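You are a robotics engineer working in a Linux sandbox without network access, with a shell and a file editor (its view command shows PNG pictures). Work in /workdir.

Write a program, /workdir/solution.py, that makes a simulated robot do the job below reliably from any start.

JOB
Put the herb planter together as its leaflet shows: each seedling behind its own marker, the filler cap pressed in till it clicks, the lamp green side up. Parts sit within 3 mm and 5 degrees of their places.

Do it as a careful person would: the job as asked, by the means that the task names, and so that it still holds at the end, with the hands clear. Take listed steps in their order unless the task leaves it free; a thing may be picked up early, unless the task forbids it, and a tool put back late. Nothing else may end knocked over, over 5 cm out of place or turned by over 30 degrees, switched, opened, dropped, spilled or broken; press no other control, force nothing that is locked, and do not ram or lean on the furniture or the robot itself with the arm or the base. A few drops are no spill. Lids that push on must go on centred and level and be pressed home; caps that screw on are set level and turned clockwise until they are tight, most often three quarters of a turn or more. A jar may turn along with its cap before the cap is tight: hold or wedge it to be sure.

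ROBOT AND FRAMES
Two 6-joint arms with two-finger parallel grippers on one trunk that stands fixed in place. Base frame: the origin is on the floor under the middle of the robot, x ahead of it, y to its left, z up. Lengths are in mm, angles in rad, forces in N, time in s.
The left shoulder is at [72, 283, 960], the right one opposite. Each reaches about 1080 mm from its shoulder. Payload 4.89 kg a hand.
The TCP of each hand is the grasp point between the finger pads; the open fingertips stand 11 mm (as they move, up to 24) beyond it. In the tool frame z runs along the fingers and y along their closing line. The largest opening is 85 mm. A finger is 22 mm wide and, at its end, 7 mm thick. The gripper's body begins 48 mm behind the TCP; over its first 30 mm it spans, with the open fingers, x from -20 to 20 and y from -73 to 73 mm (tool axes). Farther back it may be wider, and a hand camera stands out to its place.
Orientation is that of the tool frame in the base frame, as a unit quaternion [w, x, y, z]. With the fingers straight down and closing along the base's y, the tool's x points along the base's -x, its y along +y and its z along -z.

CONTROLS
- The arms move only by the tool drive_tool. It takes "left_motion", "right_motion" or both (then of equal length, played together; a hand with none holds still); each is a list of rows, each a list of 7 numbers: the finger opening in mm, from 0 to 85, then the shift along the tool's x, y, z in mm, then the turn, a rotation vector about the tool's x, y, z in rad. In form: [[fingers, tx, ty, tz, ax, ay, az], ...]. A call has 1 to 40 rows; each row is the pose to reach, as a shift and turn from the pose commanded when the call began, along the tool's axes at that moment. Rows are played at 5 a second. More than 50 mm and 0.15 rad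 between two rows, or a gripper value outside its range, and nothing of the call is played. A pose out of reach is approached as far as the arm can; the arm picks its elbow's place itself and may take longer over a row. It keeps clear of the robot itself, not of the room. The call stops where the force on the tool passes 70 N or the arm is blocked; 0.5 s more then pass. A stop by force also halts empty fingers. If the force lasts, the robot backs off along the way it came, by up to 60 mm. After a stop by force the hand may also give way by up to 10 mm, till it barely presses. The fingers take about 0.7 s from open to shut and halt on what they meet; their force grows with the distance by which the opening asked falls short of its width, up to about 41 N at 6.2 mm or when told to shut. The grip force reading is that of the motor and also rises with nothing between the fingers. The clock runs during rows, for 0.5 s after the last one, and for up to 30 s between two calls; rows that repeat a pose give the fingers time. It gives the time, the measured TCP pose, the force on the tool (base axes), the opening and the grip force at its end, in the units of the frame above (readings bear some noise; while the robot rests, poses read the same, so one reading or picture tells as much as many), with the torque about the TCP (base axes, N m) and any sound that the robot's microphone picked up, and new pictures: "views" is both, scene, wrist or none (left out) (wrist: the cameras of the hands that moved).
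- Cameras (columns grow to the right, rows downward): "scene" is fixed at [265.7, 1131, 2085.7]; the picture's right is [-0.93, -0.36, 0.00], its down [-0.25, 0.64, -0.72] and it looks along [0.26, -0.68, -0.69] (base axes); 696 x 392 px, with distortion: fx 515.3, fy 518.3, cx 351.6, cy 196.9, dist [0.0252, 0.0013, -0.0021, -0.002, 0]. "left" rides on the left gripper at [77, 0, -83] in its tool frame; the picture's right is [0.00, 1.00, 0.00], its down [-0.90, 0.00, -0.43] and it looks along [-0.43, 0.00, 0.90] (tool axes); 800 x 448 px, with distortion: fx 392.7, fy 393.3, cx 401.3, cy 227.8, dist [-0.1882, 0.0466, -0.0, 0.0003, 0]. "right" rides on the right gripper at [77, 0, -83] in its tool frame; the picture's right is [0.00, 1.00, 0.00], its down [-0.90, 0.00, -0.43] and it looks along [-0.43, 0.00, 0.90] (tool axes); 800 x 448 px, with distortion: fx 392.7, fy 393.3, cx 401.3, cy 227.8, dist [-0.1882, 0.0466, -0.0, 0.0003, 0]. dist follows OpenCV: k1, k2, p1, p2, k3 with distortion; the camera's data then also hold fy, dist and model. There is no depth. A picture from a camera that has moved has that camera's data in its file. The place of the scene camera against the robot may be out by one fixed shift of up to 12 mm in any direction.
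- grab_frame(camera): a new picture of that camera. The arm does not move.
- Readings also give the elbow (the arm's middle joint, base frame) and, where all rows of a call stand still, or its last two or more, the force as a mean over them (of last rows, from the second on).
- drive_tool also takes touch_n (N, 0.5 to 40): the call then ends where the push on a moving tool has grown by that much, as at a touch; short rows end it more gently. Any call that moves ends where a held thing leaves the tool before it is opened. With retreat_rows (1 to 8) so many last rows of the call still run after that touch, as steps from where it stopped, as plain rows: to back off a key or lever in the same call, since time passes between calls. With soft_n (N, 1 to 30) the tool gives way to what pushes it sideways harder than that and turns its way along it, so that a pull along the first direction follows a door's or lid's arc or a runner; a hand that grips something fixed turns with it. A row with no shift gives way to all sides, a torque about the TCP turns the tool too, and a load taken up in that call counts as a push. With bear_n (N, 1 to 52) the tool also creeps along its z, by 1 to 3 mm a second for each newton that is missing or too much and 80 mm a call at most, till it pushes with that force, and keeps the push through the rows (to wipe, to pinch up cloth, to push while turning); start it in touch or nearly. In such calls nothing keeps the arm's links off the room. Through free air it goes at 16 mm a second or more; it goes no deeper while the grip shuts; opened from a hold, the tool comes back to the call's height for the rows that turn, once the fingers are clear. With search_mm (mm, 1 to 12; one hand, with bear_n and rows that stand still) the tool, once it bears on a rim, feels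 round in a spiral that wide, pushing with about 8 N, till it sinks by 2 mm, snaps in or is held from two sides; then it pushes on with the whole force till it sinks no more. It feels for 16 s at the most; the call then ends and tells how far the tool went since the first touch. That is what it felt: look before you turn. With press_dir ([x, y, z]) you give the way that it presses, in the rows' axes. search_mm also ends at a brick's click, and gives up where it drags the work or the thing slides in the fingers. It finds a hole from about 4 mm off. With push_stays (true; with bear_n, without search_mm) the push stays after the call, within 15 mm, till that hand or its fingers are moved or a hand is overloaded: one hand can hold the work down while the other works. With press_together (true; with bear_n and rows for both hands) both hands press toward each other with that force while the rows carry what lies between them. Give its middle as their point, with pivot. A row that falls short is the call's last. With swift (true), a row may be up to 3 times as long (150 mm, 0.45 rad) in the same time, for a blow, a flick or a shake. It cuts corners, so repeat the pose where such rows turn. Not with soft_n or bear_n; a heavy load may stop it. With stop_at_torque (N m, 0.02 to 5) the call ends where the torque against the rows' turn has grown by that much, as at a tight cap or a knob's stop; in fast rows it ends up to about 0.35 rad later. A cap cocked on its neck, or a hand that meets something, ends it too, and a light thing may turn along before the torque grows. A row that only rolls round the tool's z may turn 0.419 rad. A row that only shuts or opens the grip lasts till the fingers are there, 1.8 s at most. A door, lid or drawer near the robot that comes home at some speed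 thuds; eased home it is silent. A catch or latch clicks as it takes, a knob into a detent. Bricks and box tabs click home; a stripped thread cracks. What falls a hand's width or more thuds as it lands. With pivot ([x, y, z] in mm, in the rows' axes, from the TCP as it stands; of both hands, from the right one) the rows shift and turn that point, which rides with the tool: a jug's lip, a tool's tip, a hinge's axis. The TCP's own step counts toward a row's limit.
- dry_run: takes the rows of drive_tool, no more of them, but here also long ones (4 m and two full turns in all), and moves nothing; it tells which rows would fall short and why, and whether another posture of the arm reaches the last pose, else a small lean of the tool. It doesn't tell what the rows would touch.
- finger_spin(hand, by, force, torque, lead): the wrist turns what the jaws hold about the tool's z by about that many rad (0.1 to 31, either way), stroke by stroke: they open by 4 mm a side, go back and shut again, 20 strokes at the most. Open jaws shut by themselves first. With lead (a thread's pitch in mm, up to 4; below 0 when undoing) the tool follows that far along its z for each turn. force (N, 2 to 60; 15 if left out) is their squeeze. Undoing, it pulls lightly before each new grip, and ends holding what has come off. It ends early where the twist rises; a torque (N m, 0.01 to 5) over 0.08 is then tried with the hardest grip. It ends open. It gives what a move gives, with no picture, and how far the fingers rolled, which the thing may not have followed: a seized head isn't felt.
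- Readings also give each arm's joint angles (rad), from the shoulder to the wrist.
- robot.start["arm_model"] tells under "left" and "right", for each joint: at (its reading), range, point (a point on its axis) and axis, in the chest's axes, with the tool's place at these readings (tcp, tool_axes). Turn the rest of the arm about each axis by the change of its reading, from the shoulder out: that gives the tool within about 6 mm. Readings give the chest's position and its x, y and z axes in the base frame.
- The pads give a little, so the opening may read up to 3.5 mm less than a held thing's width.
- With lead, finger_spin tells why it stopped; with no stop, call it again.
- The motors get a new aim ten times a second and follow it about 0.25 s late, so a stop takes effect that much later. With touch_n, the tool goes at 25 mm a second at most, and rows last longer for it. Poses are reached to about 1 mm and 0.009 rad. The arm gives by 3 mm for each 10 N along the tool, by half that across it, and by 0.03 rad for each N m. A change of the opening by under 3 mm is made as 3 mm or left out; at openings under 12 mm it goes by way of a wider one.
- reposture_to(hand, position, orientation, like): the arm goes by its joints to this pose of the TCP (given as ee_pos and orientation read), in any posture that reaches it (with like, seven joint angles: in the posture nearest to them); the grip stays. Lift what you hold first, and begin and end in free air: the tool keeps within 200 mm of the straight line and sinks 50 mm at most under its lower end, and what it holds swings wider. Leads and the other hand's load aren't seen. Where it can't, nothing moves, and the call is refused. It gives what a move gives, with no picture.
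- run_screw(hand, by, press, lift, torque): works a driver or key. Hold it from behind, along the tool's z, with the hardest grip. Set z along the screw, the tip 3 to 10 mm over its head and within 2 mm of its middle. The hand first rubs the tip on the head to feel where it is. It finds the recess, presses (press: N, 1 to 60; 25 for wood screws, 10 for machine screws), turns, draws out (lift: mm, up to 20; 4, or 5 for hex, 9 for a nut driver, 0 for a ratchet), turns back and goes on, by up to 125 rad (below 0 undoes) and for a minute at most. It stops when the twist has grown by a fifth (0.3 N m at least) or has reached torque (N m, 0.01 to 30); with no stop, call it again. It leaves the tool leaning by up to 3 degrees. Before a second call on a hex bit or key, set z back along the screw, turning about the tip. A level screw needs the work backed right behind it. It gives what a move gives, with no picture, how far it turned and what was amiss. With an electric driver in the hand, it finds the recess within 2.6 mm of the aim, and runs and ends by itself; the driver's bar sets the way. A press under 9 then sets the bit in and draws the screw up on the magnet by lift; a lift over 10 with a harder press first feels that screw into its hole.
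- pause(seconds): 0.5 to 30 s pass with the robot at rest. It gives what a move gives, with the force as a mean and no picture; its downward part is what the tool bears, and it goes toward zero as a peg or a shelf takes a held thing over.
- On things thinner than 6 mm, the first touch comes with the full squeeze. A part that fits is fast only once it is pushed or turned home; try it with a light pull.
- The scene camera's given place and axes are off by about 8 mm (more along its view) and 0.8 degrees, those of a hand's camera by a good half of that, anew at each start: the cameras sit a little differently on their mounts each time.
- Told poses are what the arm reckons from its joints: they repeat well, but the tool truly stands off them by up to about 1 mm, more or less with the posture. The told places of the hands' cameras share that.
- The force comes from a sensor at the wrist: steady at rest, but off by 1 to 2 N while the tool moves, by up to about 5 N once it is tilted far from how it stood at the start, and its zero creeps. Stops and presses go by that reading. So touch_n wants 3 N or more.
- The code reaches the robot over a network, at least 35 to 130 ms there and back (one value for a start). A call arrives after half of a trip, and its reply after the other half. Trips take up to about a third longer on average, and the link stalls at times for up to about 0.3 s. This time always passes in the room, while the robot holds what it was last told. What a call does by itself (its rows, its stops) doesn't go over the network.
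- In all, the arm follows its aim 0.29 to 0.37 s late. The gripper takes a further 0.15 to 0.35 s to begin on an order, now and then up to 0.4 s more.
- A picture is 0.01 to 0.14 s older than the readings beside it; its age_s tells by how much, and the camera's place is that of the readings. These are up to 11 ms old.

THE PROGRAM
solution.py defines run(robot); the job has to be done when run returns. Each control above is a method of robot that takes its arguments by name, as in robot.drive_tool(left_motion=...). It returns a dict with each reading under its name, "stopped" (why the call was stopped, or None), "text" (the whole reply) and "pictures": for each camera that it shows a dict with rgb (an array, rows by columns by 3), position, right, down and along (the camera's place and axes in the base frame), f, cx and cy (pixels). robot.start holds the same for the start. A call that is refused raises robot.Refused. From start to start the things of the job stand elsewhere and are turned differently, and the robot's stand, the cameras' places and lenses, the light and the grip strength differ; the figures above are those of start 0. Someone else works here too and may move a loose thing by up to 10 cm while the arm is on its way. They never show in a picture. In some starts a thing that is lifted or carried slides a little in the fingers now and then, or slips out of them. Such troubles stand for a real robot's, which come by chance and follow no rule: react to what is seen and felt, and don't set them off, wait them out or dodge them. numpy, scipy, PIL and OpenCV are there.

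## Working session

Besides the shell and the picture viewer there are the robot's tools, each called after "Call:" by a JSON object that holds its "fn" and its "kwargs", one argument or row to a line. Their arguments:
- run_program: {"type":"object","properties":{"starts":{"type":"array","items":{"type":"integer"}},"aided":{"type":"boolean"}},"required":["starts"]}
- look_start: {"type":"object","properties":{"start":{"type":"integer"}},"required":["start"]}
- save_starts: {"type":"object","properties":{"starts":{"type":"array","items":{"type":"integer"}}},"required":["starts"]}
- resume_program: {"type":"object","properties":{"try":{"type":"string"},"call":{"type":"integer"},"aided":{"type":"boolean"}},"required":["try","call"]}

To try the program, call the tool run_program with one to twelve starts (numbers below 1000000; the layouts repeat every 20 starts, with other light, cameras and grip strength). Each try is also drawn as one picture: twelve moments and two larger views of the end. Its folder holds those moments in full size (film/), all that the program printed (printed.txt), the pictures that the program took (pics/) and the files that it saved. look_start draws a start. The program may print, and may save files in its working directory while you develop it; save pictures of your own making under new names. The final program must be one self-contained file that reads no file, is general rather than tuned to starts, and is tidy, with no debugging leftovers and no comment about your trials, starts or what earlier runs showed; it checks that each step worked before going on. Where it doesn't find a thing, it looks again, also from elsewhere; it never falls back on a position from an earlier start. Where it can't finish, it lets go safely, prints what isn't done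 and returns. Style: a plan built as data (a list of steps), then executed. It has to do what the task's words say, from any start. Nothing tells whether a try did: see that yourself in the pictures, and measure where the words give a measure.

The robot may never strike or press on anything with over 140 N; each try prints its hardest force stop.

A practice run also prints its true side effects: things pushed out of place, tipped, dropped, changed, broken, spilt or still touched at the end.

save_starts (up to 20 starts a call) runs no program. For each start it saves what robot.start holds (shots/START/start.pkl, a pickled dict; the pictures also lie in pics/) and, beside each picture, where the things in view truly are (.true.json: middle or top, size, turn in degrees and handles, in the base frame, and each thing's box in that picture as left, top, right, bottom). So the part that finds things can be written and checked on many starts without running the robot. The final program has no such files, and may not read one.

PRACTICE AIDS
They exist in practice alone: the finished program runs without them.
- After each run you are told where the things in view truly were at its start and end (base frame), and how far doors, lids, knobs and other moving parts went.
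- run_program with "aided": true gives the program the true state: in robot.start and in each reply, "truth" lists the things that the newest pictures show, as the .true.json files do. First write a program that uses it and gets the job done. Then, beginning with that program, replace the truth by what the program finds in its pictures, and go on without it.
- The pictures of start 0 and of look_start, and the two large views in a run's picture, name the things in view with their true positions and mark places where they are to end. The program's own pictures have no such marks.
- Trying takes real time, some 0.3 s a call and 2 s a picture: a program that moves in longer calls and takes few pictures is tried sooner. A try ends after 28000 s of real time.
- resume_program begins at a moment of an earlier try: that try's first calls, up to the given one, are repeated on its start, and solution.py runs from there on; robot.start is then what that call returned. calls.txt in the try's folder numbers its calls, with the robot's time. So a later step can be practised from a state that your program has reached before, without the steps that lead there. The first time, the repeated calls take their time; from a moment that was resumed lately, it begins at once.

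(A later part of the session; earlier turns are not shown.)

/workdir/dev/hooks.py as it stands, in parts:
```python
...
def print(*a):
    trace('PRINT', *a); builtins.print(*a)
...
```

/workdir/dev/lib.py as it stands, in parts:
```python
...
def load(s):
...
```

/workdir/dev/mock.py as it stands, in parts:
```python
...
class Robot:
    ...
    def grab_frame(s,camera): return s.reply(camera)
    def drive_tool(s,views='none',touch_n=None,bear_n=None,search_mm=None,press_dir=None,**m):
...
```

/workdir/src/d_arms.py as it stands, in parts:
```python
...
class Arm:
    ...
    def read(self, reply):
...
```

```bash
cd /workdir; python3 - <<'E'
import pickle,glob
for n in sorted(glob.glob('runs/030_start201/view*.pkl'))[70:]:
    r=pickle.load(open(n,'rb'))
    for t in r['truth'] or []:
        if 'mint' in t['name'] and 'marker' not in t['name']: print(n[-7:-4],{k:v for k,v in t.items() if k not in('box','name')})
E
cat > solution.py <<'E'
def run(robot):
    print(robot.start['left_grip_width'], [t for t in robot.start.get('truth', []) if 'mint' in t['name']])
    robot.pause(seconds=0.5)
E
```

```text
070 {'centre': [825.0, 255.0, 810.0], 'size': [35.0, 35.0, 104.0], 'yaw': -90.0, 'tilt': 0, 'foot_top_z': [758.0, 862.0]}
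071 {'centre': [825.0, 255.0, 810.0], 'size': [35.0, 35.0, 104.0], 'yaw': -90.0, 'tilt': 0, 'foot_top_z': [758.0, 862.0]}
072 {'centre': [825.0, 255.0, 810.0], 'size': [35.0, 35.0, 104.0], 'yaw': -90.0, 'tilt': 0, 'foot_top_z': [758.0, 862.0]}
073 {'centre': [825.0, 255.0, 810.0], 'size': [35.0, 35.0, 104.0], 'yaw': -90.0, 'tilt': 0, 'foot_top_z': [758.0, 862.0]}
074 {'centre': [825.0, 255.0, 810.0], 'size': [35.0, 35.0, 104.0], 'yaw': -90.0, 'tilt': 0, 'foot_top_z': [758.0, 862.0]}
075 {'centre': [825.0, 254.0, 876.0], 'size': [35.0, 35.0, 104.0], 'yaw': -90.0, 'tilt': 1, 'foot_top_z': [824.0, 928.0]}
076 {'centre': [801.0, -22.0, 927.0], 'size': [35.0, 35.0, 104.0], 'yaw': -135.0, 'tilt': 1, 'foot_top_z': [875.0, 979.0]}
077 {'centre': [802.0, -22.0, 913.0], 'size': [35.0, 35.0, 104.0], 'yaw': -135.0, 'tilt': 1, 'foot_top_z': [861.0, 965.0]}
078 {'centre': [801.0, -22.0, 913.0], 'size': [35.0, 35.0, 104.0], 'yaw': -135.0, 'tilt': 1, 'foot_top_z': [861.0, 965.0]}
079 {'centre': [801.0, -22.0, 846.0], 'size': [35.0, 35.0, 104.0], 'yaw': -135.0, 'tilt': 0, 'foot_top_z': [794.0, 898.0]}
080 {'centre': [801.0, -22.0, 846.0], 'size': [35.0, 35.0, 104.0], 'yaw': -135.0, 'tilt': 0, 'foot_top_z': [794.0, 898.0]}
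081 {'centre': [801.0, -22.0, 846.0], 'size': [35.0, 35.0, 104.0], 'yaw': -135.0, 'tilt': 0, 'foot_top_z': [794.0, 898.0]}
082 {'centre': [801.0, -22.0, 846.0], 'size': [35.0, 35.0, 104.0], 'yaw': -135.0, 'tilt': 0, 'foot_top_z': [794.0, 898.0]}
083 {'centre': [801.0, -22.0, 846.0], 'size': [35.0, 35.0, 104.0], 'yaw': -135.0, 'tilt': 0, 'foot_top_z': [794.0, 898.0]}
084 {'centre': [801.0, -22.0, 846.0], 'size': [35.0, 35.0, 104.0], 'yaw': -135.0, 'tilt': 0, 'foot_top_z': [794.0, 898.0]}
085 {'centre': [801.0, -22.0, 846.0], 'size': [35.0, 35.0, 104.0], 'yaw': -135.0, 'tilt': 0, 'foot_top_z': [794.0, 898.0]}
086 {'centre': [801.0, -22.0, 846.0], 'size': [35.0, 35.0, 104.0], 'yaw': -135.0, 'tilt': 0, 'foot_top_z': [794.0, 898.0]}
087 {'centre': [801.0, -22.0, 846.0], 'size': [35.0, 35.0, 104.0], 'yaw': -135.0, 'tilt': 0, 'foot_top_z': [794.0, 898.0]}
088 {'centre': [801.0, -22.0, 846.0], 'size': [35.0, 35.0, 104.0], 'yaw': -135.0, 'tilt': 0, 'foot_top_z': [794.0, 898.0]}
089 {'centre': [801.0, -22.0, 846.0], 'size': [35.0, 35.0, 104.0], 'yaw': -135.0, 'tilt': 0, 'foot_top_z': [794.0, 898.0]}
090 {'centre': [801.0, -22.0, 846.0], 'size': [35.0, 35.0, 104.0], 'yaw': -135.0, 'tilt': 0, 'foot_top_z': [794.0, 898.0]}
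091 {'centre': [801.0, -22.0, 846.0], 'size': [35.0, 35.0, 104.0], 'yaw': -135.0, 'tilt': 0, 'foot_top_z': [794.0, 898.0]}
092 {'centre': [801.0, -22.0, 846.0], 'size': [35.0, 35.0, 104.0], 'yaw': -135.0, 'tilt': 0, 'foot_top_z': [794.0, 898.0]}
093 {'centre': [801.0, -22.0, 846.0], 'size': [35.0, 35.0, 104.0], 'yaw': -135.0, 'tilt': 0, 'foot_top_z': [794.0, 898.0]}
094 {'centre': [801.0, -22.0, 846.0], 'size': [35.0, 35.0, 104.0], 'yaw': -135.0, 'tilt': 0, 'foot_top_z': [794.0, 898.0]}
095 {'centre': [801.0, -22.0, 846.0], 'size': [35.0, 35.0, 104.0], 'yaw': -135.0, 'tilt': 0, 'foot_top_z': [794.0, 898.0]}
096 {'centre': [801.0, -22.0, 846.0], 'size': [35.0, 35.0, 104.0], 'yaw': -135.0, 'tilt': 0, 'foot_top_z': [794.0, 898.0]}
097 {'centre': [801.0, -22.0, 846.0], 'size': [35.0, 35.0, 104.0], 'yaw': -135.0, 'tilt': 0, 'foot_top_z': [794.0, 898.0]}
098 {'centre': [801.0, -22.0, 846.0], 'size': [35.0, 35.0, 104.0], 'yaw': -135.0, 'tilt': 0, 'foot_top_z': [794.0, 898.0]}
099 {'centre': [801.0, -22.0, 846.0], 'size': [35.0, 35.0, 104.0], 'yaw': -135.0, 'tilt': 0, 'foot_top_z': [794.0, 898.0]}
100 {'centre': [801.0, -22.0, 846.0], 'size': [35.0, 35.0, 104.0], 'yaw': -135.0, 'tilt': 0, 'foot_top_z': [794.0, 898.0]}
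101 {'centre': [801.0, -22.0, 846.0], 'size': [35.0, 35.0, 104.0], 'yaw': -135.0, 'tilt': 0, 'foot_top_z': [794.0, 898.0]}
102 {'centre': [801.0, -22.0, 846.0], 'size': [35.0, 35.0, 104.0], 'yaw': -135.0, 'tilt': 0, 'foot_top_z': [794.0, 898.0]}
103 {'centre': [801.0, -22.0, 846.0], 'size': [35.0, 35.0, 104.0], 'yaw': -135.0, 'tilt': 0, 'foot_top_z': [794.0, 898.0]}
104 {'centre': [801.0, -22.0, 846.0], 'size': [35.0, 35.0, 104.0], 'yaw': -135.0, 'tilt': 0, 'foot_top_z': [794.0, 898.0]}
105 {'centre': [801.0, -22.0, 846.0], 'size': [35.0, 35.0, 104.0], 'yaw': -135.0, 'tilt': 0, 'foot_top_z': [794.0, 898.0]}
106 {'centre': [801.0, -22.0, 846.0], 'size': [35.0, 35.0, 104.0], 'yaw': -135.0, 'tilt': 0, 'foot_top_z': [794.0, 898.0]}
107 {'centre': [801.0, -22.0, 846.0], 'size': [35.0, 35.0, 104.0], 'yaw': -135.0, 'tilt': 0, 'foot_top_z': [794.0, 898.0]}
108 {'centre': [801.0, -22.0, 846.0], 'size': [35.0, 35.0, 104.0], 'yaw': -135.0, 'tilt': 0, 'foot_top_z': [794.0, 898.0]}
109 {'centre': [801.0, -22.0, 846.0], 'size': [35.0, 35.0, 104.0], 'yaw': -135.0, 'tilt': 0, 'foot_top_z': [794.0, 898.0]}
110 {'centre': [801.0, -22.0, 846.0], 'size': [35.0, 35.0, 104.0], 'yaw': -135.0, 'tilt': 0, 'foot_top_z': [794.0, 898.0]}
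111 {'centre': [801.0, -22.0, 846.0], 'size': [35.0, 35.0, 104.0], 'yaw': -135.0, 'tilt': 0, 'foot_top_z': [794.0, 898.0]}
112 {'centre': [801.0, -22.0, 846.0], 'size': [35.0, 35.0, 104.0], 'yaw': -135.0, 'tilt': 0, 'foot_top_z': [794.0, 898.0]}
113 {'centre': [801.0, -22.0, 846.0], 'size': [35.0, 35.0, 104.0], 'yaw': -135.0, 'tilt': 0, 'foot_top_z': [794.0, 898.0]}
114 {'centre': [801.0, -22.0, 846.0], 'size': [35.0, 35.0, 104.0], 'yaw': -135.0, 'tilt': 0, 'foot_top_z': [794.0, 898.0]}
115 {'centre': [801.0, -22.0, 846.0], 'size': [35.0, 35.0, 104.0], 'yaw': -135.0, 'tilt': 0, 'foot_top_z': [794.0, 898.0]}
116 {'centre': [801.0, -22.0, 846.0], 'size': [35.0, 35.0, 104.0], 'yaw': -135.0, 'tilt': 0, 'foot_top_z': [794.0, 898.0]}
117 {'centre': [801.0, -22.0, 846.0], 'size': [35.0, 35.0, 104.0], 'yaw': -135.0, 'tilt': 0, 'foot_top_z': [794.0, 898.0]}
118 {'centre': [801.0, -22.0, 846.0], 'size': [35.0, 35.0, 104.0], 'yaw': -135.0, 'tilt': 0, 'foot_top_z': [794.0, 898.0]}
119 {'centre': [801.0, -22.0, 846.0], 'size': [35.0, 35.0, 104.0], 'yaw': -135.0, 'tilt': 0, 'foot_top_z': [794.0, 898.0]}
120 {'centre': [801.0, -22.0, 846.0], 'size': [35.0, 35.0, 104.0], 'yaw': -135.0, 'tilt': 0, 'foot_top_z': [794.0, 898.0]}
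121 {'centre': [801.0, -22.0, 846.0], 'size': [35.0, 35.0, 104.0], 'yaw': -135.0, 'tilt': 0, 'foot_top_z': [794.0, 898.0]}
122 {'centre': [801.0, -22.0, 846.0], 'size': [35.0, 35.0, 104.0], 'yaw': -135.0, 'tilt': 0, 'foot_top_z': [794.0, 898.0]}
123 {'centre': [801.0, -22.0, 846.0], 'size': [35.0, 35.0, 104.0], 'yaw': -135.0, 'tilt': 0, 'foot_top_z': [794.0, 898.0]}
124 {'centre': [801.0, -22.0, 846.0], 'size': [35.0, 35.0, 104.0], 'yaw': -135.0, 'tilt': 0, 'foot_top_z': [794.0, 898.0]}
125 {'centre': [801.0, -22.0, 846.0], 'size': [35.0, 35.0, 104.0], 'yaw': -135.0, 'tilt': 0, 'foot_top_z': [794.0, 898.0]}
126 {'centre': [801.0, -22.0, 846.0], 'size': [35.0, 35.0, 104.0], 'yaw': -135.0, 'tilt': 0, 'foot_top_z': [794.0, 898.0]}
127 {'centre': [801.0, -22.0, 846.0], 'size': [35.0, 35.0, 104.0], 'yaw': -135.0, 'tilt': 0, 'foot_top_z': [794.0, 898.0]}
128 {'centre': [801.0, -22.0, 846.0], 'size': [35.0, 35.0, 104.0], 'yaw': -135.0, 'tilt': 0, 'foot_top_z': [794.0, 898.0]}
129 {'centre': [801.0, -22.0, 846.0], 'size': [35.0, 35.0, 104.0], 'yaw': -135.0, 'tilt': 0, 'foot_top_z': [794.0, 898.0]}
130 {'centre': [801.0, -22.0, 846.0], 'size': [35.0, 35.0, 104.0], 'yaw': -135.0, 'tilt': 0, 'foot_top_z': [794.0, 898.0]}
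131 {'centre': [801.0, -22.0, 846.0], 'size': [35.0, 35.0, 104.0], 'yaw': -135.0, 'tilt': 0, 'foot_top_z': [794.0, 898.0]}
```

Call:
{"fn": "resume_program", "kwargs": {
  "try": "030_start201",
  "call": 174,
  "aided": true
}}

```text
start 201: the program ran to its end; ended at 502 s after 1 calls; force stops 0; side effects: herb plug mint broken; herb plug mint is still touched; picture: runs/031_start201/film.png
truly, at the start (base frame, mm): planter trough middle [790.0, 50.0, 787.0], turned -90.0 degrees; water-level float middle [820.0, -370.0, 811.0], turned -90.0 degrees; planter deck middle [790.0, -205.0, 772.0], turned 0.0 degrees; net cup middle [675.0, 330.0, 785.0], turned -90.0 degrees; sage seedling middle [675.0, 255.0, 814.0], turned -90.0 degrees; sage marker middle [675.0, 410.0, 785.0], turned -90.0 degrees; net cup middle [750.0, 330.0, 785.0], turned -90.0 degrees; dill seedling middle [750.0, 255.0, 812.0], turned -90.0 degrees; dill marker middle [750.0, 410.0, 785.0], turned -90.0 degrees; net cup middle [1014.0, 385.0, 777.0], turned -29.0 degrees; mint seedling middle [825.0, 255.0, 810.0], turned -90.0 degrees; mint marker middle [825.0, 410.0, 785.0], turned -90.0 degrees; lamp post middle [665.0, -370.0, 857.0], turned -90.0 degrees; lamp post middle [735.0, -370.0, 857.0], turned -90.0 degrees; grow lamp middle [790.0, -317.0, 778.0], turned 0.0 degrees; filler cap middle [905.0, -367.0, 767.0], turned 0.0 degrees
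truly, at the end (base frame, mm): planter trough middle [790.0, 50.0, 787.0], turned -90.0 degrees; water-level float middle [759.0, 170.0, 809.0], turned -27.0 degrees; planter deck middle [790.0, 50.0, 827.0], turned -90.0 degrees; net cup middle [802.0, -22.0, 817.0], turned -150.0 degrees; sage seedling middle [801.0, 122.0, 850.0], turned -105.0 degrees; sage marker middle [675.0, 410.0, 785.0], turned -90.0 degrees; net cup middle [801.0, 50.0, 817.0], turned 180.0 degrees; dill seedling middle [801.0, 50.0, 848.0], turned -135.0 degrees; dill marker middle [750.0, 410.0, 785.0], turned -90.0 degrees; net cup middle [802.0, 122.0, 817.0], turned -70.0 degrees; mint seedling middle [825.0, 254.0, 810.0], turned -90.0 degrees; mint marker middle [825.0, 410.0, 785.0], turned -90.0 degrees; lamp post middle [665.0, -370.0, 857.0], turned -90.0 degrees; lamp post middle [735.0, -370.0, 857.0], turned -90.0 degrees; grow lamp middle [790.0, -317.0, 778.0], turned 0.0 degrees; filler cap middle [905.0, -367.0, 767.0], turned 0.0 degrees
32.0 [{'name': 'mint seedling', 'centre': [825.0, 254.0, 810.0], 'size': [35.0, 35.0, 104.0], 'yaw': -90.0, 'tilt': 1, 'foot_top_z': [758.0, 862.0]}, {'name': 'mint marker', 'centre': [825.0, 410.0, 785.0], 'size': [38.0, 4.0, 50.0], 'yaw': -90.0, 'tilt': 0, 'foot_top_z': [760.0, 810.0]}]
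```

```bash
cd /workdir; for r in 023 024 025 026 028; do echo "== $r"; sed -n '3,40p' runs/${r}_start119/solution.py; head -3 runs/${r}_start119/calls.txt; done; awk '{print $5,$6,$7,$8}' runs/024_start119/trace.txt | sort | uniq -c; cat runs/026_start119/trace.txt runs/027_start119/trace.txt runs/028_start119/trace.txt
```

```text
== 023
    f = open('trace.txt', 'w')
    def row(w, d=0.0): return [w, 0, 0, d, 0, 0, 0]
    def rd(o): return '%.2f:%.1f/%.1f%s' % (o['time_s'] - t0, o['left_grip_width'], o['left_finger_force'], '!' if o.get('stopped') else '')
    t0 = 0
    o = robot.dry_run(left_motion=[row(47)])
    print(list(o.keys()), file=f)
    print(o['text'][:400], file=f)
    for k in range(14):
        o = robot.drive_tool(left_motion=[row(47)] * 4, views='none'); t0 = o['time_s']
        out = [rd(o)]
        o = robot.drive_tool(left_motion=[row(30)] * (1 if k % 2 else 4), views='none'); out.append(rd(o))
        for _ in range(4):
            o = robot.pause(seconds=0.5); out.append(rd(o))
        print(k, *out, file=f); f.flush()
1 1.4 s drive_tool
2 4.4 s drive_tool
3 7.5 s drive_tool
== 024
    f = open('trace.txt', 'w')
    def row(w, d=0.0): return [w, 0, 0, d, 0, 0, 0]
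    def go(rows):
        return robot.drive_tool(right_motion=rows, views='none')
    sign = 1
    for name, start in (('A', 47), ('C', 33.5)):
      for k in range(90):
        o = go([row(start)] * 4); o = go([row(start)] * 1); t0 = o['time_s']; w0 = o['right_grip_width']
        n = 1 + k % 6
        sign = -sign
        o = go([row(30, sign * 0.7 * (j + 1)) for j in range(n)] if k % 12 < 6 else [row(30)] * n)
        p = robot.pause(seconds=0.5)
        print(name, 'move' if k % 12 < 6 else 'still', n, w0, '%.2f' % (o['time_s'] - t0), o['right_grip_width'], p['right_grip_width'], file=f); f.flush()
1 1.4 s drive_tool
2 4.4 s drive_tool
3 7.5 s drive_tool
== 025
    f = open('trace.txt', 'w')
    def row(w, d=0.0): return [w, 0, 0, d, 0, 0, 0]
    def go(rows):
        return robot.drive_tool(left_motion=rows, views='none')
    def rd(o): return '%.1f:%.1f/%.1f%s' % (o['time_s'] - t0, o['left_grip_width'], o['left_finger_force'], '!' if o.get('stopped') else '')
    for ask in (38, 34, 33, 32, 31.5, 31):
        out = []
        for k in range(8):
            o = go([row(47)] * 2); t0 = o['time_s']; w0 = o['left_grip_width']
            o = go([row(ask)] * 4); out.append('%.1f>' % w0 + rd(o))
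            if o['stopped']: out.append(rd(robot.pause(seconds=0.5)))
        print(ask, *out, file=f); f.flush()
1 1.4 s drive_tool
2 4.4 s drive_tool
3 7.5 s drive_tool
== 026
    f = open('trace.txt', 'w')
    def row(w, d=0.0): return [w, 0, 0, d, 0, 0, 0]
    def go(rows):
        return robot.drive_tool(left_motion=rows, views='none')
    def rd(o): return '%.1f:%.1f/%.1f%s' % (o['time_s'] - t0, o['left_grip_width'], o['left_finger_force'], '!' if o.get('stopped') else '')
    for asks, count in (((38, 31), 14), ((38, 34.5, 31.5), 10), ((41, 31), 10)):
        out = []
        for k in range(count):
            o = go([row(asks[0])] * 3); out.append(' | %.1f' % o['left_grip_width'])
            for ask in asks[1:]:
                t0 = o['time_s']
                o = go([row(ask)] * 4); out.append(rd(o))
            if o['stopped']: out.append(rd(robot.pause(seconds=0.5)))
        print(asks, *out, file=f); f.flush()
1 1.4 s drive_tool
2 4.4 s drive_tool
3 7.5 s drive_tool
== 028
def run(robot):
    f = open('trace.txt', 'w')
    def row(w, d=(0, 0, 0)): return [w, *map(float, d), 0, 0, 0]
    def go(rows):
        return robot.drive_tool(left_motion=rows, views='none')
    def rd(o): return '%.1f:%.1f/%.1f%s' % (o['time_s'] - t0, o['left_grip_width'], o['left_finger_force'], '!' if o.get('stopped') else '')
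    w, x, y, z = robot.start['left_orientation']; R = Rotation.from_quat([x, y, z, w]).as_matrix()
    for asks, count in (((38.5, 33), 40), ((36.5, 33), 40), ((38.5, 35.5, 32.4), 36)):
        out = []
        for k in range(count):
            o = go([row(asks[0])] * 3); out.append(' | %.1f' % o['left_grip_width'])
            for ask in asks[1:]:
                t0 = o['time_s']
                o = go([row(ask)] * 4); out.append(rd(o))
            if o['stopped']: out.append(rd(robot.pause(seconds=0.5)))
        print(asks, *out, file=f); f.flush()
        go([row(47)] * 3)
        path = [(0, 0, 25), (0, 0, 50), (0, 0, 70), (0, 0, 70), (25, 1.6, 70), (50, 3.2, 70), (74.9, 4.7, 70), (74.9, 4.7, 70), (74.9, 4.7, 70)]
        if len(asks) != 3: path += [(74.9, 4.7, h) for h in (55, 40, 25, 15, 8, 3, 0, 0)]
        o = go([row(47, R.T @ p) for p in path]); print(o['left_ee_pos'], file=f)
1 1.4 s drive_tool
2 4.4 s drive_tool
3 7.5 s drive_tool
      1 1.10 29.9 29.9 
      1 1.10 30.4 30.4 
      5 1.20 29.9 29.9 
      1 1.20 30.4 29.9 
      7 1.30 29.9 29.9 
      5 1.30 30.4 30.4 
      5 1.40 29.9 29.9 
      9 1.40 30.4 30.4 
      4 1.50 29.9 29.9 
      7 1.50 30.4 30.4 
     14 1.60 29.9 29.9 
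     14 1.60 30.4 30.4 
     12 1.70 29.9 29.9 
      9 1.70 30.4 30.4 
      9 1.80 29.9 29.9 
     10 1.80 30.4 30.4 
      7 1.90 29.9 29.9 
     10 1.90 30.4 30.4 
      9 2.00 29.9 29.9 
     10 2.00 30.4 30.4 
      3 2.10 30.4 30.4 
      7 2.20 30.4 30.4 
     10 2.30 30.4 30.4 
      6 2.40 30.4 30.4 
      3 2.50 30.4 30.4 
      2 2.60 30.4 30.4 
(38, 31)  | 38.5 1.9:31.7/0.1! 3.0:31.7/0.2  | 37.7 1.9:30.7/0.9  | 38.0 1.9:31.2/0.7  | 38.0 1.8:31.2/0.5  | 38.5 2.0:31.7/0.8  | 38.5 2.1:29.6/1.5  | 38.5 1.7:29.6/1.9  | 38.5 2.2:29.6/1.5  | 38.5 2.2:29.6/1.8  | 38.5 2.1:29.6/1.5  | 38.5 1.7:29.6/1.5  | 38.5 1.7:29.6/1.6  | 38.5 2.2:29.6/1.5  | 38.5 2.2:29.6/1.3
(38, 34.5, 31.5)  | 38.5 1.5:34.3/0.0 1.6:32.0/0.2  | 37.7 1.6:34.8/0.1 1.6:32.0/0.5  | 38.0 1.6:34.8/0.1 1.5:32.0/0.1  | 38.0 1.6:35.1/0.1 1.5:32.5/0.5  | 38.5 1.5:34.3/0.1 1.6:31.7/0.6  | 38.5 1.5:34.3/0.1 1.6:31.7/0.1  | 38.5 1.5:34.3/0.0 1.6:32.0/1.0  | 37.7 1.6:34.8/0.1 1.6:32.0/0.2  | 38.0 1.5:34.8/0.1 1.6:32.0/0.8  | 38.0 1.6:35.1/0.0 1.6:32.5/0.4
(41, 31)  | 41.1 2.0:31.7/0.6  | 41.1 1.9:29.6/1.6  | 41.6 1.8:30.7/0.1! 2.9:31.2/0.4  | 41.1 1.8:31.2/0.1  | 41.1 1.9:31.7/0.6  | 41.6 1.9:31.7/0.4  | 40.3 2.0:32.0/0.1  | 40.8 2.0:31.2/0.1  | 40.8 1.9:31.2/0.5  | 41.1 1.9:31.2/0.1
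(38, 34.5, 31.5)  | 38.0 1.6:34.3/0.6 1.9:32.0/1.4  | 37.7 1.5:34.8/0.9 1.8:31.7/2.0  | 38.5 1.5:34.8/0.5 2.0:31.2/2.1  | 38.0 1.6:34.3/0.3 2.0:32.0/1.8  | 37.7 1.6:34.8/0.4 1.7:31.7/1.7  | 38.5 1.6:34.8/0.6 1.9:31.2/2.0  | 38.0 1.6:34.3/0.3 1.9:32.0/1.4  | 37.7 1.6:34.8/0.2 1.9:31.7/2.4  | 38.5 1.5:34.8/0.0 1.8:31.2/1.8  | 38.0 1.5:34.3/0.5 2.0:32.0/1.2  | 37.7 1.6:34.8/0.0 2.0:31.7/1.8  | 38.5 1.6:34.8/0.6 2.0:31.2/1.2
[742.6, 258.7, 834.7]
(38, 34, 31)  | 38.0 1.8:34.3/0.6 2.0:31.2/2.6  | 38.0 1.6:34.1/0.6 1.9:31.2/2.1  | 37.7 1.6:34.1/0.7 1.9:30.7/2.4  | 37.7 1.6:34.1/0.1 1.9:31.7/2.0  | 38.5 1.9:34.8/0.6 1.8:31.2/2.1  | 38.0 1.9:34.3/0.2 1.8:31.2/2.1  | 38.0 1.6:34.1/0.6 2.0:31.2/1.9  | 37.7 1.6:34.1/0.6 1.9:30.7/2.9  | 37.7 1.6:34.1/0.4 1.9:31.7/2.0  | 38.5 1.7:34.8/0.4 2.0:31.2/2.4  | 38.0 1.9:34.3/0.5 1.8:30.7/0.2! 2.9:30.7/0.1  | 38.0 1.6:34.1/0.1 1.6:31.2/0.1
[817.1, 263.1, 834.8]
(39, 36, 33, 30)  | 38.7 1.5:35.9/0.0 1.6:33.3/1.0 1.7:30.4/2.8  | 39.3 1.6:35.9/0.0 1.5:33.3/0.5 1.8:30.4/2.8  | 39.3 1.6:35.9/0.0 1.5:33.5/0.8 2.0:30.4/2.8  | 39.3 1.5:35.9/0.1 1.8:32.8/0.0! 2.2:29.9/2.7  | 38.7 1.6:35.6/0.1 1.6:32.8/1.1 1.9:30.7/2.0  | 39.3 1.6:36.4/0.1 1.5:33.5/0.4 2.0:30.4/2.2  | 39.3 1.5:36.4/0.0 1.6:33.5/0.3 1.9:30.4/2.3  | 39.3 1.6:35.9/0.0 1.5:33.3/0.3 2.0:29.9/1.9
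[891.3, 267.6, 904.5]
(38.5, 33)  | 39.3 2.0:33.5/1.2  | 38.5 1.8:31.7/1.8  | 38.5 1.8:32.0/1.2  | 38.7 1.9:33.3/0.9  | 39.3 1.9:33.3/1.0  | 38.5 1.9:32.8/0.1! 2.9:33.3/1.0  | 38.7 2.0:33.3/0.6  | 38.0 2.0:33.3/1.2  | 38.5 1.8:33.5/0.8  | 38.5 1.9:33.5/0.2  | 38.5 1.7:32.8/0.9  | 38.7 1.8:33.3/0.5  | 38.7 2.0:33.3/1.0  | 38.0 1.9:33.3/0.3  | 38.5 1.9:33.5/0.7  | 38.5 1.8:33.5/0.9  | 38.5 1.8:32.8/0.6  | 38.7 1.9:33.3/0.5  | 38.7 1.9:33.3/0.4  | 38.0 2.0:33.3/0.6  | 38.5 2.0:33.5/0.7  | 38.5 2.0:33.5/0.3  | 38.5 1.9:32.8/0.1  | 38.7 1.7:33.3/0.4  | 38.7 1.8:33.3/0.8  | 39.3 1.8:33.3/1.0  | 38.5 1.8:33.5/0.7  | 38.5 1.9:33.5/0.3  | 38.5 2.0:32.8/0.4  | 38.7 2.0:33.3/0.5  | 38.7 1.8:33.3/0.4  | 39.3 1.9:33.3/0.0  | 38.5 1.9:33.5/0.9  | 38.5 2.0:33.5/0.6  | 38.5 2.0:33.5/0.4  | 38.7 2.0:32.8/0.8  | 38.7 1.9:33.3/0.3  | 39.3 2.0:33.3/0.5  | 38.5 2.0:33.5/0.4  | 38.5 2.0:33.5/0.4
[742.0, 258.6, 834.6]
(36.5, 33)  | 36.4 1.5:32.0/1.2  | 36.9 1.6:33.3/0.3  | 35.9 1.6:33.3/0.9  | 36.4 1.7:40.0/1.9! 2.8:33.3/0.3  | 35.9 1.9:32.8/0.0! 3.0:32.8/0.6  | 36.9 1.6:33.3/0.3  | 37.2 1.6:33.3/0.6  | 35.9 1.5:33.5/0.4  | 36.4 1.5:33.5/0.1  | 36.4 1.6:33.5/0.5  | 36.9 1.6:32.8/0.7  | 36.9 1.5:33.3/0.4  | 36.9 1.6:33.3/0.4  | 35.9 1.6:33.5/0.8  | 36.4 1.6:33.5/0.2  | 36.4 1.6:33.5/0.4  | 36.9 1.5:32.8/0.9  | 36.9 1.6:33.3/0.8  | 36.9 1.6:33.3/0.3  | 35.9 1.6:33.3/0.1  | 36.4 1.5:33.5/1.1  | 36.4 1.5:33.5/1.1  | 36.4 1.6:32.8/0.5  | 36.9 1.6:33.3/0.6  | 36.9 1.5:33.3/0.6  | 35.9 1.5:33.3/0.5  | 36.4 1.6:33.5/0.6  | 36.4 1.6:33.5/0.0  | 36.4 1.6:33.5/1.1  | 36.9 1.5:32.8/0.2  | 36.9 1.6:33.3/0.7  | 37.2 1.6:33.3/0.1  | 35.9 1.6:33.5/0.1  | 36.4 1.5:33.5/0.5  | 36.4 1.5:33.5/0.3  | 36.9 1.5:32.8/0.2  | 36.9 1.6:33.3/0.4  | 36.9 1.6:33.3/0.2  | 35.9 1.5:33.3/1.1  | 36.4 1.5:33.5/0.6
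[817.0, 263.6, 834.1]
(38.5, 35.5, 32.4)  | 38.5 1.6:35.6/0.0 1.5:32.8/0.7  | 38.7 1.6:35.6/0.1 1.8:42.4/0.0! 2.8:32.8/0.9  | 38.5 1.5:35.6/0.2 1.6:32.8/1.7  | 38.7 1.5:35.6/0.0 1.8:32.0/0.1! 2.8:32.5/0.6  | 38.5 1.5:35.1/0.1 1.6:32.5/0.9  | 38.5 1.5:35.6/0.1 1.6:32.8/0.5  | 38.7 1.5:35.6/0.1 1.6:32.8/0.8  | 38.7 1.6:35.6/0.0 1.6:33.3/0.4  | 38.7 1.6:35.9/0.1 1.6:33.3/0.6  | 38.0 1.6:35.1/0.0 1.5:32.5/0.7  | 38.5 1.5:35.1/0.1 1.6:32.5/0.7  | 38.5 1.5:35.6/0.0 1.6:32.8/0.7  | 38.7 1.5:35.6/0.0 1.6:32.8/0.1  | 38.7 1.5:35.9/0.0 1.6:33.3/0.7  | 38.7 1.6:35.9/0.1 1.6:32.5/1.1  | 38.0 1.6:35.1/0.0 1.5:32.5/0.5  | 38.5 1.6:35.1/0.0 1.5:32.5/0.5  | 38.5 1.5:35.6/0.1 1.6:32.8/0.4  | 38.7 1.5:35.6/0.0 1.6:32.8/0.3  | 38.7 1.5:35.9/0.1 1.6:33.3/0.4  | 39.3 1.6:35.9/0.0 1.6:32.5/0.5  | 38.0 1.6:35.1/0.1 1.5:32.5/0.2  | 38.5 1.6:35.1/0.1 1.5:32.8/0.1  | 38.5 1.5:35.6/0.1 1.6:32.8/1.0  | 38.7 1.5:35.6/0.0 1.6:32.8/0.6  | 38.7 1.6:35.9/0.0 1.6:33.3/0.6  | 39.3 1.6:35.9/0.0 1.5:32.5/0.5  | 38.5 1.6:35.1/0.1 1.5:32.5/1.2  | 38.5 1.6:35.6/0.1 1.5:32.8/0.3  | 38.5 1.5:35.6/0.1 1.6:32.8/0.2  | 38.7 1.5:35.6/0.0 1.6:33.3/0.6  | 38.7 1.5:35.9/0.0 1.6:33.3/0.6  | 39.3 1.6:35.9/0.0 1.6:32.5/0.8  | 38.5 1.6:35.1/0.1 1.5:32.5/0.1  | 38.5 1.6:35.6/0.1 1.5:32.8/0.4  | 38.5 1.5:35.6/0.1 1.6:32.8/0.7
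[891.7, 268.8, 904.4]
```

```bash
cd /workdir; cat > solution.py <<'E'
import numpy as np
from scipy.spatial.transform import Rotation
def run(robot):
    f = open('trace.txt', 'w')
    def row(w, d=(0, 0, 0)): return [w, *map(float, d), 0, 0, 0]
    def go(rows): return robot.drive_tool(left_motion=rows, views='none')
    def rd(o): return '%.2f:%.1f/%.1f%s' % (o['time_s'] - t0, o['left_grip_width'], o['left_finger_force'], '!' if o.get('stopped') else '')
    s = 1
    for k in range(9):
        o = go([row(80)] * 3); t0 = o['time_s']; s = -s
        o = robot.drive_tool(left_motion=[row(31.5)], right_motion=[row(85, (0, 0, 5 * s))], views='none')
        out = [rd(o)]
        for j in range(11):
            o = robot.grab_frame(camera='left'); out.append(rd(o))
        print(k, *out, file=f); f.flush()
E
```

```text
(no output)
```

Call:
{"fn": "resume_program", "kwargs": {
  "try": "030_start201",
  "call": 126,
  "aided": true
}}

```text
start 201: the program crashed; ended at 394 s after 3 calls; force stops 0; side effects: herb plug sage is still touched; picture: runs/032_start201/film.png
truly, at the start (base frame, mm): planter trough middle [790.0, 50.0, 787.0], turned -90.0 degrees; water-level float middle [820.0, -370.0, 811.0], turned -90.0 degrees; planter deck middle [790.0, -205.0, 772.0], turned 0.0 degrees; net cup middle [675.0, 330.0, 785.0], turned -90.0 degrees; sage seedling middle [675.0, 255.0, 814.0], turned -90.0 degrees; sage marker middle [675.0, 410.0, 785.0], turned -90.0 degrees; net cup middle [750.0, 330.0, 785.0], turned -90.0 degrees; dill seedling middle [750.0, 255.0, 812.0], turned -90.0 degrees; dill marker middle [750.0, 410.0, 785.0], turned -90.0 degrees; net cup middle [1014.0, 385.0, 777.0], turned -29.0 degrees;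 mint seedling middle [825.0, 255.0, 810.0], turned -90.0 degrees; mint marker middle [825.0, 410.0, 785.0], turned -90.0 degrees; lamp post middle [665.0, -370.0, 857.0], turned -90.0 degrees; lamp post middle [735.0, -370.0, 857.0], turned -90.0 degrees; grow lamp middle [790.0, -317.0, 778.0], turned 0.0 degrees; filler cap middle [905.0, -367.0, 767.0], turned 0.0 degrees
truly, at the end (base frame, mm): planter trough middle [790.0, 50.0, 787.0], turned -90.0 degrees; water-level float middle [759.0, 170.0, 809.0], turned -27.0 degrees; planter deck middle [790.0, 50.0, 827.0], turned -90.0 degrees; net cup middle [802.0, -22.0, 817.0], turned -150.0 degrees; sage seedling middle [675.0, 254.0, 814.0], turned -90.0 degrees; sage marker middle [675.0, 410.0, 785.0], turned -90.0 degrees; net cup middle [801.0, 50.0, 817.0], turned 180.0 degrees; dill seedling middle [750.0, 255.0, 812.0], turned -90.0 degrees; dill marker middle [750.0, 410.0, 785.0], turned -90.0 degrees; net cup middle [802.0, 122.0, 817.0], turned -70.0 degrees; mint seedling middle [825.0, 255.0, 810.0], turned -90.0 degrees; lamp post middle [665.0, -370.0, 857.0], turned -90.0 degrees; lamp post middle [735.0, -370.0, 857.0], turned -90.0 degrees; grow lamp middle [790.0, -317.0, 778.0], turned 0.0 degrees; filler cap middle [905.0, -367.0, 767.0], turned 0.0 degrees; seedling board middle [760.0, 340.0, 767.0], turned -90.0 degrees
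Traceback (most recent call last):
  File "solution.py", line 14, in run
    o = robot.grab_frame(camera='left'); out.append(rd(o))
                                                    ~~^^^
  File "solution.py", line 7, in rd
    def rd(o): return '%.2f:%.1f/%.1f%s' % (o['time_s'] - t0, o['left_grip_width'], o['left_finger_force'], '!' if o.get('stopped') else '')
                                            ~^^^^^^^^^^
KeyError: 'time_s'
```

```bash
cd /workdir; cat runs/032_start201/trace.txt runs/032_start201/printed.txt
```

```text
Traceback (most recent call last):
  File "solution.py", line 14, in run
    o = robot.grab_frame(camera='left'); out.append(rd(o))
                                                    ~~^^^
  File "solution.py", line 7, in rd
    def rd(o): return '%.2f:%.1f/%.1f%s' % (o['time_s'] - t0, o['left_grip_width'], o['left_finger_force'], '!' if o.get('stopped') else '')
                                            ~^^^^^^^^^^
KeyError: 'time_s'
```

```bash
cd /workdir; cat > solution.py <<'E'
import numpy as np, cv2
def run(robot):
    f = open('trace.txt', 'w')
    def row(w, d=(0, 0, 0)): return [w, *map(float, d), 0, 0, 0]
    def go(rows): return robot.drive_tool(left_motion=rows, views='none')
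    def rd(o): return '%.2f:%.1f/%.1f%s' % (o['time_s'] - t0, o['left_grip_width'], o['left_finger_force'], '!' if o.get('stopped') else '')
    s = 1
    for k in range(6):
        o = go([row(80)] * 3); t0 = o['time_s']; s = -s
        o = robot.drive_tool(left_motion=[row(31.5)], right_motion=[row(85, (0, 0, 5 * s))], views='none')
        out = [rd(o)]; strip = []
        for j in range(10):
            o = robot.grab_frame(camera='left'); strip.append(np.array(o['pictures']['left']['rgb'])[170:448, 280:520, ::-1])
            if k == j == 0: print(list(o), o['text'][:600], {k: v for k, v in o['pictures']['left'].items() if k != 'rgb'}, file=f)
        cv2.imwrite('strip%d.png' % k, np.hstack(strip))
        out.append(rd(robot.pause(seconds=0.5)))
        print(k, *out, file=f); f.flush()
E
```

```text
(no output)
```

Call:
{"fn": "resume_program", "kwargs": {
  "try": "030_start201",
  "call": 126
}}

```text
start 201: the program ran to its end; ended at 423 s after 78 calls; force stops 0; side effects: herb plug sage is still touched; picture: runs/033_start201/film.png
truly, at the start (base frame, mm): planter trough middle [790.0, 50.0, 787.0], turned -90.0 degrees; water-level float middle [820.0, -370.0, 811.0], turned -90.0 degrees; planter deck middle [790.0, -205.0, 772.0], turned 0.0 degrees; net cup middle [675.0, 330.0, 785.0], turned -90.0 degrees; sage seedling middle [675.0, 255.0, 814.0], turned -90.0 degrees; sage marker middle [675.0, 410.0, 785.0], turned -90.0 degrees; net cup middle [750.0, 330.0, 785.0], turned -90.0 degrees; dill seedling middle [750.0, 255.0, 812.0], turned -90.0 degrees; dill marker middle [750.0, 410.0, 785.0], turned -90.0 degrees; net cup middle [1014.0, 385.0, 777.0], turned -29.0 degrees; mint seedling middle [825.0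, 255.0, 810.0], turned -90.0 degrees; mint marker middle [825.0, 410.0, 785.0], turned -90.0 degrees; lamp post middle [665.0, -370.0, 857.0], turned -90.0 degrees; lamp post middle [735.0, -370.0, 857.0], turned -90.0 degrees; grow lamp middle [790.0, -317.0, 778.0], turned 0.0 degrees; filler cap middle [905.0, -367.0, 767.0], turned 0.0 degrees
truly, at the end (base frame, mm): planter trough middle [790.0, 50.0, 787.0], turned -90.0 degrees; water-level float middle [759.0, 170.0, 809.0], turned -27.0 degrees; planter deck middle [790.0, 50.0, 827.0], turned -90.0 degrees; net cup middle [802.0, -22.0, 817.0], turned -150.0 degrees; sage seedling middle [675.0, 254.0, 814.0], turned -90.0 degrees; sage marker middle [675.0, 410.0, 785.0], turned -90.0 degrees; net cup middle [801.0, 50.0, 817.0], turned 180.0 degrees; dill seedling middle [750.0, 255.0, 812.0], turned -90.0 degrees; dill marker middle [750.0, 410.0, 785.0], turned -90.0 degrees; net cup middle [802.0, 122.0, 817.0], turned -70.0 degrees; mint seedling middle [825.0, 255.0, 810.0], turned -90.0 degrees; lamp post middle [665.0, -370.0, 857.0], turned -90.0 degrees; lamp post middle [735.0, -370.0, 857.0], turned -90.0 degrees; grow lamp middle [790.0, -317.0, 778.0], turned 0.0 degrees; filler cap middle [905.0, -367.0, 767.0], turned 0.0 degrees; seedling board middle [760.0, 340.0, 767.0], turned -90.0 degrees
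```

```bash
cd /workdir; d=$(ls -d runs/* | tail -1); echo $d; cat $d/trace.txt $d/printed.txt; sed -n '126,150p' $d/calls.txt
```

```text
runs/033_start201
['stopped', 'text', 'taken', 'pictures'] taken {'position': array([597.8, 253.9, 916.7]), 'right': array([ 1.e-04,  1.e+00, -6.e-04]), 'down': array([9.049e-01, 2.000e-04, 4.256e-01]), 'along': array([ 4.256e-01, -5.000e-04, -9.049e-01]), 'f': 392.7, 'cx': 401.3, 'cy': 227.8, 'fy': 393.3, 'dist': array([-0.1882,  0.0466, -0.    ,  0.0003,  0.    ]), 'model': 'radial', 'age_s': 0.03}
0 1.60:32.0/1.5 3.40:32.0/2.0
1 1.70:32.0/1.2 3.50:32.0/1.9
2 1.60:32.0/1.7 3.40:32.0/1.6
3 1.50:31.7/1.7 3.40:31.7/2.3
4 1.50:31.2/2.4 3.50:31.2/2.3
5 1.60:31.2/2.3 3.40:31.2/2.6
126 390.3 s drive_tool
127 392.0 s drive_tool
128 393.6 s drive_tool
129 393.6 s grab_frame
130 393.7 s grab_frame
131 393.8 s grab_frame
132 393.9 s grab_frame
133 393.9 s grab_frame
134 394.0 s grab_frame
135 394.1 s grab_frame
136 394.2 s grab_frame
137 394.3 s grab_frame
138 394.3 s grab_frame
139 395.4 s pause
140 397.6 s drive_tool
141 399.3 s drive_tool
142 399.3 s grab_frame
143 399.4 s grab_frame
144 399.5 s grab_frame
145 399.6 s grab_frame
146 399.6 s grab_frame
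147 399.7 s grab_frame
148 399.8 s grab_frame
149 399.9 s grab_frame
150 399.9 s grab_frame
```

```bash
cd /workdir; cat dev/sv.py; python3 dev/sv.py 030_start201 73 74 75 79
```

```text
from lib import *
# raw views: run n n n
run=sys.argv[1]; ns=[int(a) for a in sys.argv[2:]]
ims=[label(view_of(run,n).rec['picture']['rgb'][:,:,::-1].copy(),n) for n in ns]
if len(ims)>6: ims=[cv2.resize(i,None,fx=0.65,fy=0.65,interpolation=cv2.INTER_AREA) for i in ims]
sheet(ims,min(len(ims),2 if len(ims)<=6 else 3),'sv.png')
```

View /workdir/v/sv.png

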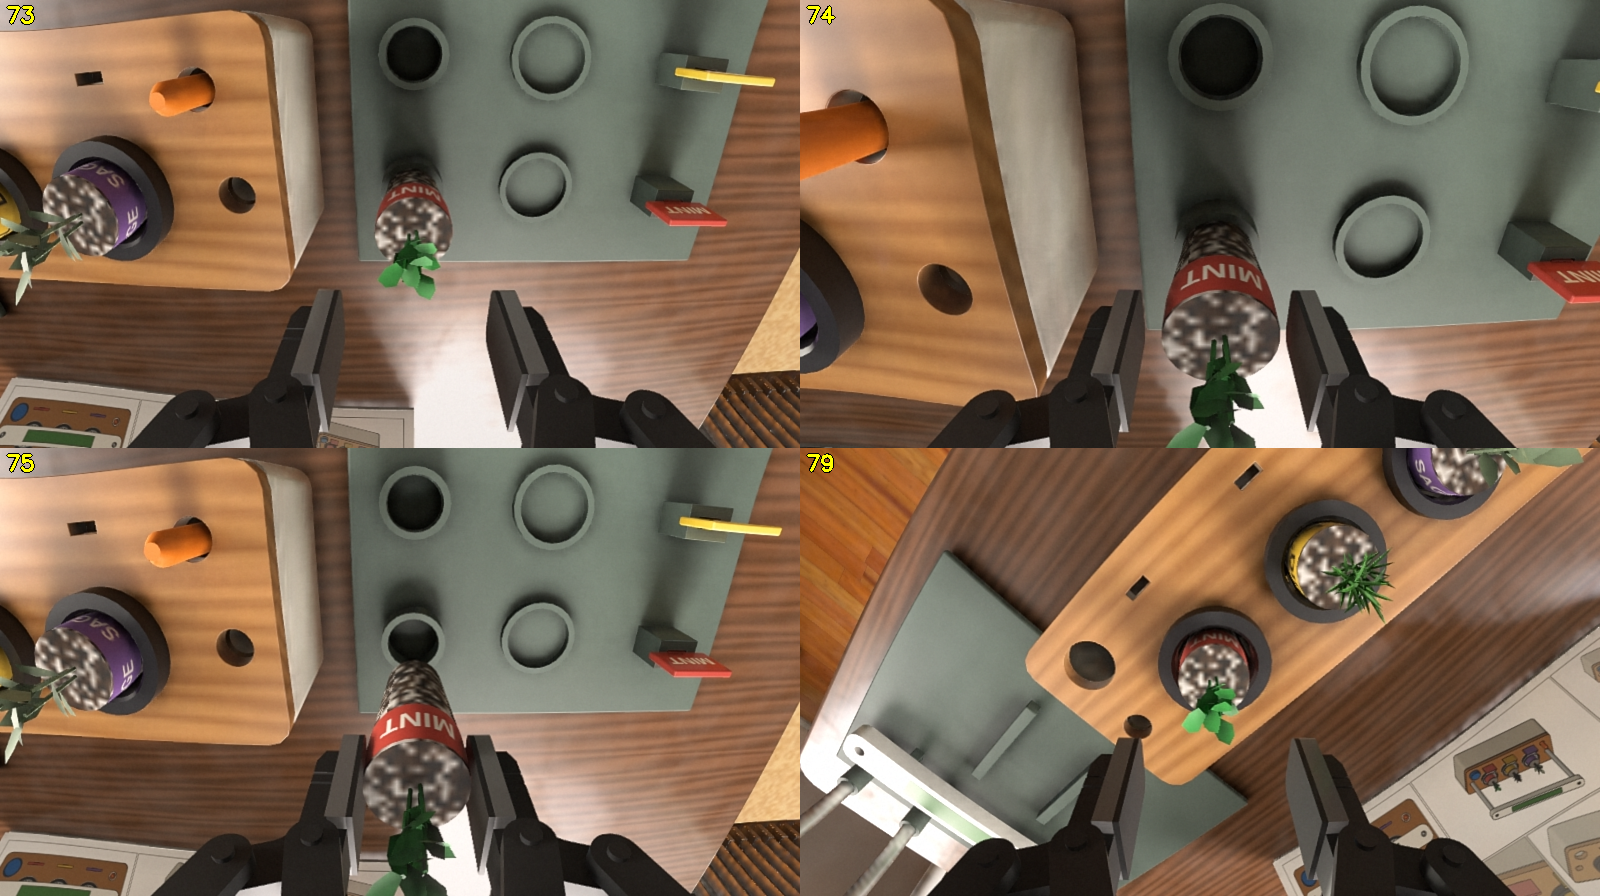

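```bash
cd /workdir; cat > dev/pinch.py <<'E'
import numpy as np
from scipy.spatial.transform import Rotation
def run(robot):
    f = open('trace.txt', 'w'); rng = np.random.default_rng(SEED)
    w, x, y, z = robot.start['left_orientation']; R = Rotation.from_quat([x, y, z, w]).as_matrix()
    st = dict(aim=np.array(robot.start['left_ee_pos']), t=0)
    def go(rows):
        o = robot.drive_tool(left_motion=[[float(w), *map(float, R.T @ (p - st['aim'])), 0, 0, 0] for w, p in rows], views='none')
        st['aim'] = np.array(o['left_ee_pos']) if o['stopped'] else rows[-1][1]
        st['dt'], st['t'] = o['time_s'] - st['t'], o['time_s']
        return o
    def rd(o): return '%.1f/%.1f%s' % (o['left_grip_width'], o['left_finger_force'], '!(%.1f)' % st['dt'] if o.get('stopped') else '')
    Z = np.array([0, 0, 1.0]); home = st['aim'].copy()
    for n, (name, count, dz, closing) in enumerate(TESTS):
        spot = home + [75.0 * n, 0.0, dz]
        if n:
            a, b = st['aim'], spot
            go([(47, a + h * Z) for h in (25, 50, 70, 70)] + [(47, a + (b - a) * s + 70 * Z) for s in (0.33, 0.66, 1, 1, 1)] + [(47, b + h * Z) for h in (55, 40, 25, 15, 8, 3, 0, 0)])
        out = []; events = 0
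        for k in range(count):
            p = spot + rng.uniform(-1, 1, 3) * [1, 0.8, 0.5]
            go([(47, st['aim'])] * 2 + [(47, p)] * 2); out.append('|')
            for stage in closing:
                o = go([(w, p + h * Z) for w, h in stage])
                if stage[0][0] < 37: out.append(rd(o))
                if o['stopped']: events += 1; out.append(rd(robot.pause(seconds=0.5)))
            if events: break
        go([(47, st['aim'])] * 3)
        print(name, k + 1, 'EVENT' if events else 'clean', *out[-40:], file=f); f.flush()
def still(*asks): return [[(w, 0)] * 4 for w in asks]
E
(cat dev/pinch.py; echo "SEED=1; TESTS=[('light',25,0,still(34)),('deep',25,0,still(27.5)),('rising',25,0,[[(31.5,0.6*k) for k in range(1,6)]+[(31.5,3)]*3])]") > solution.py
```

```text
(no output)
```

Call:
{"fn": "resume_program", "kwargs": {
  "try": "030_start201",
  "call": 126
}}

```text
start 201: the program ran to its end; ended at 621 s after 109 calls; force stops 0; side effects: none; picture: runs/034_start201/film.png
truly, at the start (base frame, mm): planter trough middle [790.0, 50.0, 787.0], turned -90.0 degrees; water-level float middle [820.0, -370.0, 811.0], turned -90.0 degrees; planter deck middle [790.0, -205.0, 772.0], turned 0.0 degrees; net cup middle [675.0, 330.0, 785.0], turned -90.0 degrees; sage seedling middle [675.0, 255.0, 814.0], turned -90.0 degrees; sage marker middle [675.0, 410.0, 785.0], turned -90.0 degrees; net cup middle [750.0, 330.0, 785.0], turned -90.0 degrees; dill seedling middle [750.0, 255.0, 812.0], turned -90.0 degrees; dill marker middle [750.0, 410.0, 785.0], turned -90.0 degrees; net cup middle [1014.0, 385.0, 777.0], turned -29.0 degrees; mint seedling middle [825.0, 255.0, 810.0], turned -90.0 degrees; mint marker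 middle [825.0, 410.0, 785.0], turned -90.0 degrees; lamp post middle [665.0, -370.0, 857.0], turned -90.0 degrees; lamp post middle [735.0, -370.0, 857.0], turned -90.0 degrees; grow lamp middle [790.0, -317.0, 778.0], turned 0.0 degrees; filler cap middle [905.0, -367.0, 767.0], turned 0.0 degrees
truly, at the end (base frame, mm): planter trough middle [790.0, 50.0, 787.0], turned -90.0 degrees; water-level float middle [759.0, 170.0, 809.0], turned -27.0 degrees; planter deck middle [790.0, 50.0, 827.0], turned -90.0 degrees; net cup middle [802.0, -22.0, 817.0], turned -150.0 degrees; sage seedling middle [675.0, 254.0, 814.0], turned -90.0 degrees; sage marker middle [675.0, 410.0, 785.0], turned -90.0 degrees; net cup middle [801.0, 50.0, 817.0], turned 180.0 degrees; dill seedling middle [750.0, 254.0, 812.0], turned -90.0 degrees; dill marker middle [750.0, 410.0, 785.0], turned -90.0 degrees; net cup middle [802.0, 122.0, 817.0], turned -70.0 degrees; mint seedling middle [825.0, 255.0, 810.0], turned -79.0 degrees; lamp post middle [665.0, -370.0, 857.0], turned -90.0 degrees; lamp post middle [735.0, -370.0, 857.0], turned -90.0 degrees; grow lamp middle [790.0, -317.0, 778.0], turned 0.0 degrees; filler cap middle [905.0, -367.0, 767.0], turned 0.0 degrees; seedling board middle [760.0, 339.0, 767.0], turned -90.0 degrees
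```

```bash
cd /workdir; d=$(ls -d runs/* | tail -1); cat $d/trace.txt $d/printed.txt
```

```text
light 25 clean | 34.4/0.6 | 34.4/0.7 | 34.7/0.6 | 33.9/0.8 | 33.9/0.4 | 33.9/0.1 | 34.4/0.2 | 34.4/0.1 | 34.7/0.4 | 34.7/0.3 | 33.9/0.5 | 33.9/0.9 | 33.9/0.0 | 34.4/0.6 | 34.4/0.5 | 34.4/0.4 | 34.7/0.4 | 34.7/0.0 | 33.9/0.5 | 33.9/0.8
deep 4 EVENT | 28.8/5.8 | 29.1/5.2 | 29.1/4.8 | 32.3/15.5!(2.2) 28.0/7.3
rising 22 EVENT 31.2/1.8 | 31.7/2.0 | 32.0/2.2 | 32.0/1.8 | 31.2/2.4 | 31.7/1.7 | 32.0/1.3 | 31.2/1.9 | 31.2/2.2 | 31.7/2.7 | 31.7/1.7 | 32.0/1.8 | 31.7/1.9 | 32.0/2.0 | 31.2/2.0 | 31.7/1.9 | 32.0/0.8 | 31.7/1.5 | 31.7/0.9 | 31.7/0.0!(2.1) 31.7/0.8
```

```bash
cd /workdir; python3 - <<'E'
s=open('dev/pinch.py').read()
s=s.replace("""            if events: break
""","""            if LIFT and not events:
                w = closing[-1][-1][0]
                o = go([(w, p + h * Z) for h in (10, 33, 56, 66, 66)])
                if not o['stopped']: o = go([(w, p + 66 * Z + [0, y, 0]) for y in (10, 40, 70, 80, 70, 40, 10, 0, 0)])
                out.append('up ' + rd(o))
                if k % LIFT == 0 or o['stopped']:
                    v = robot.grab_frame(camera='left')
                    out.append(str([(t['foot_top_z'][0] - round(p[2] - home[2]) - 824, t['tilt']) for t in v['truth'] if 'seedling' in t['name'] and 'board' not in t['name'] and abs(t['centre'][0] - p[0]) < 30 and t['centre'][1] > 200]))
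                events += bool(o['stopped'])
                o = go([(w, p + h * Z) for h in (55, 40, 28, 20, 15, 10, 5, 2, 0.5, 0.5)])
                if o['stopped']: events += 1; out.append('down ' + rd(o))
            if events: break
""").replace('out[-40:]','out')
open('dev/pinch.py','w').write(s)
E
(cat dev/pinch.py; echo "SEED=2; LIFT=3; TESTS=[('33.3',22,0,still(33.3)),('33.7',22,0,still(33.7)),('34.3',10,0,still(34.3))]") > solution.py
```

```text
(no output)
```

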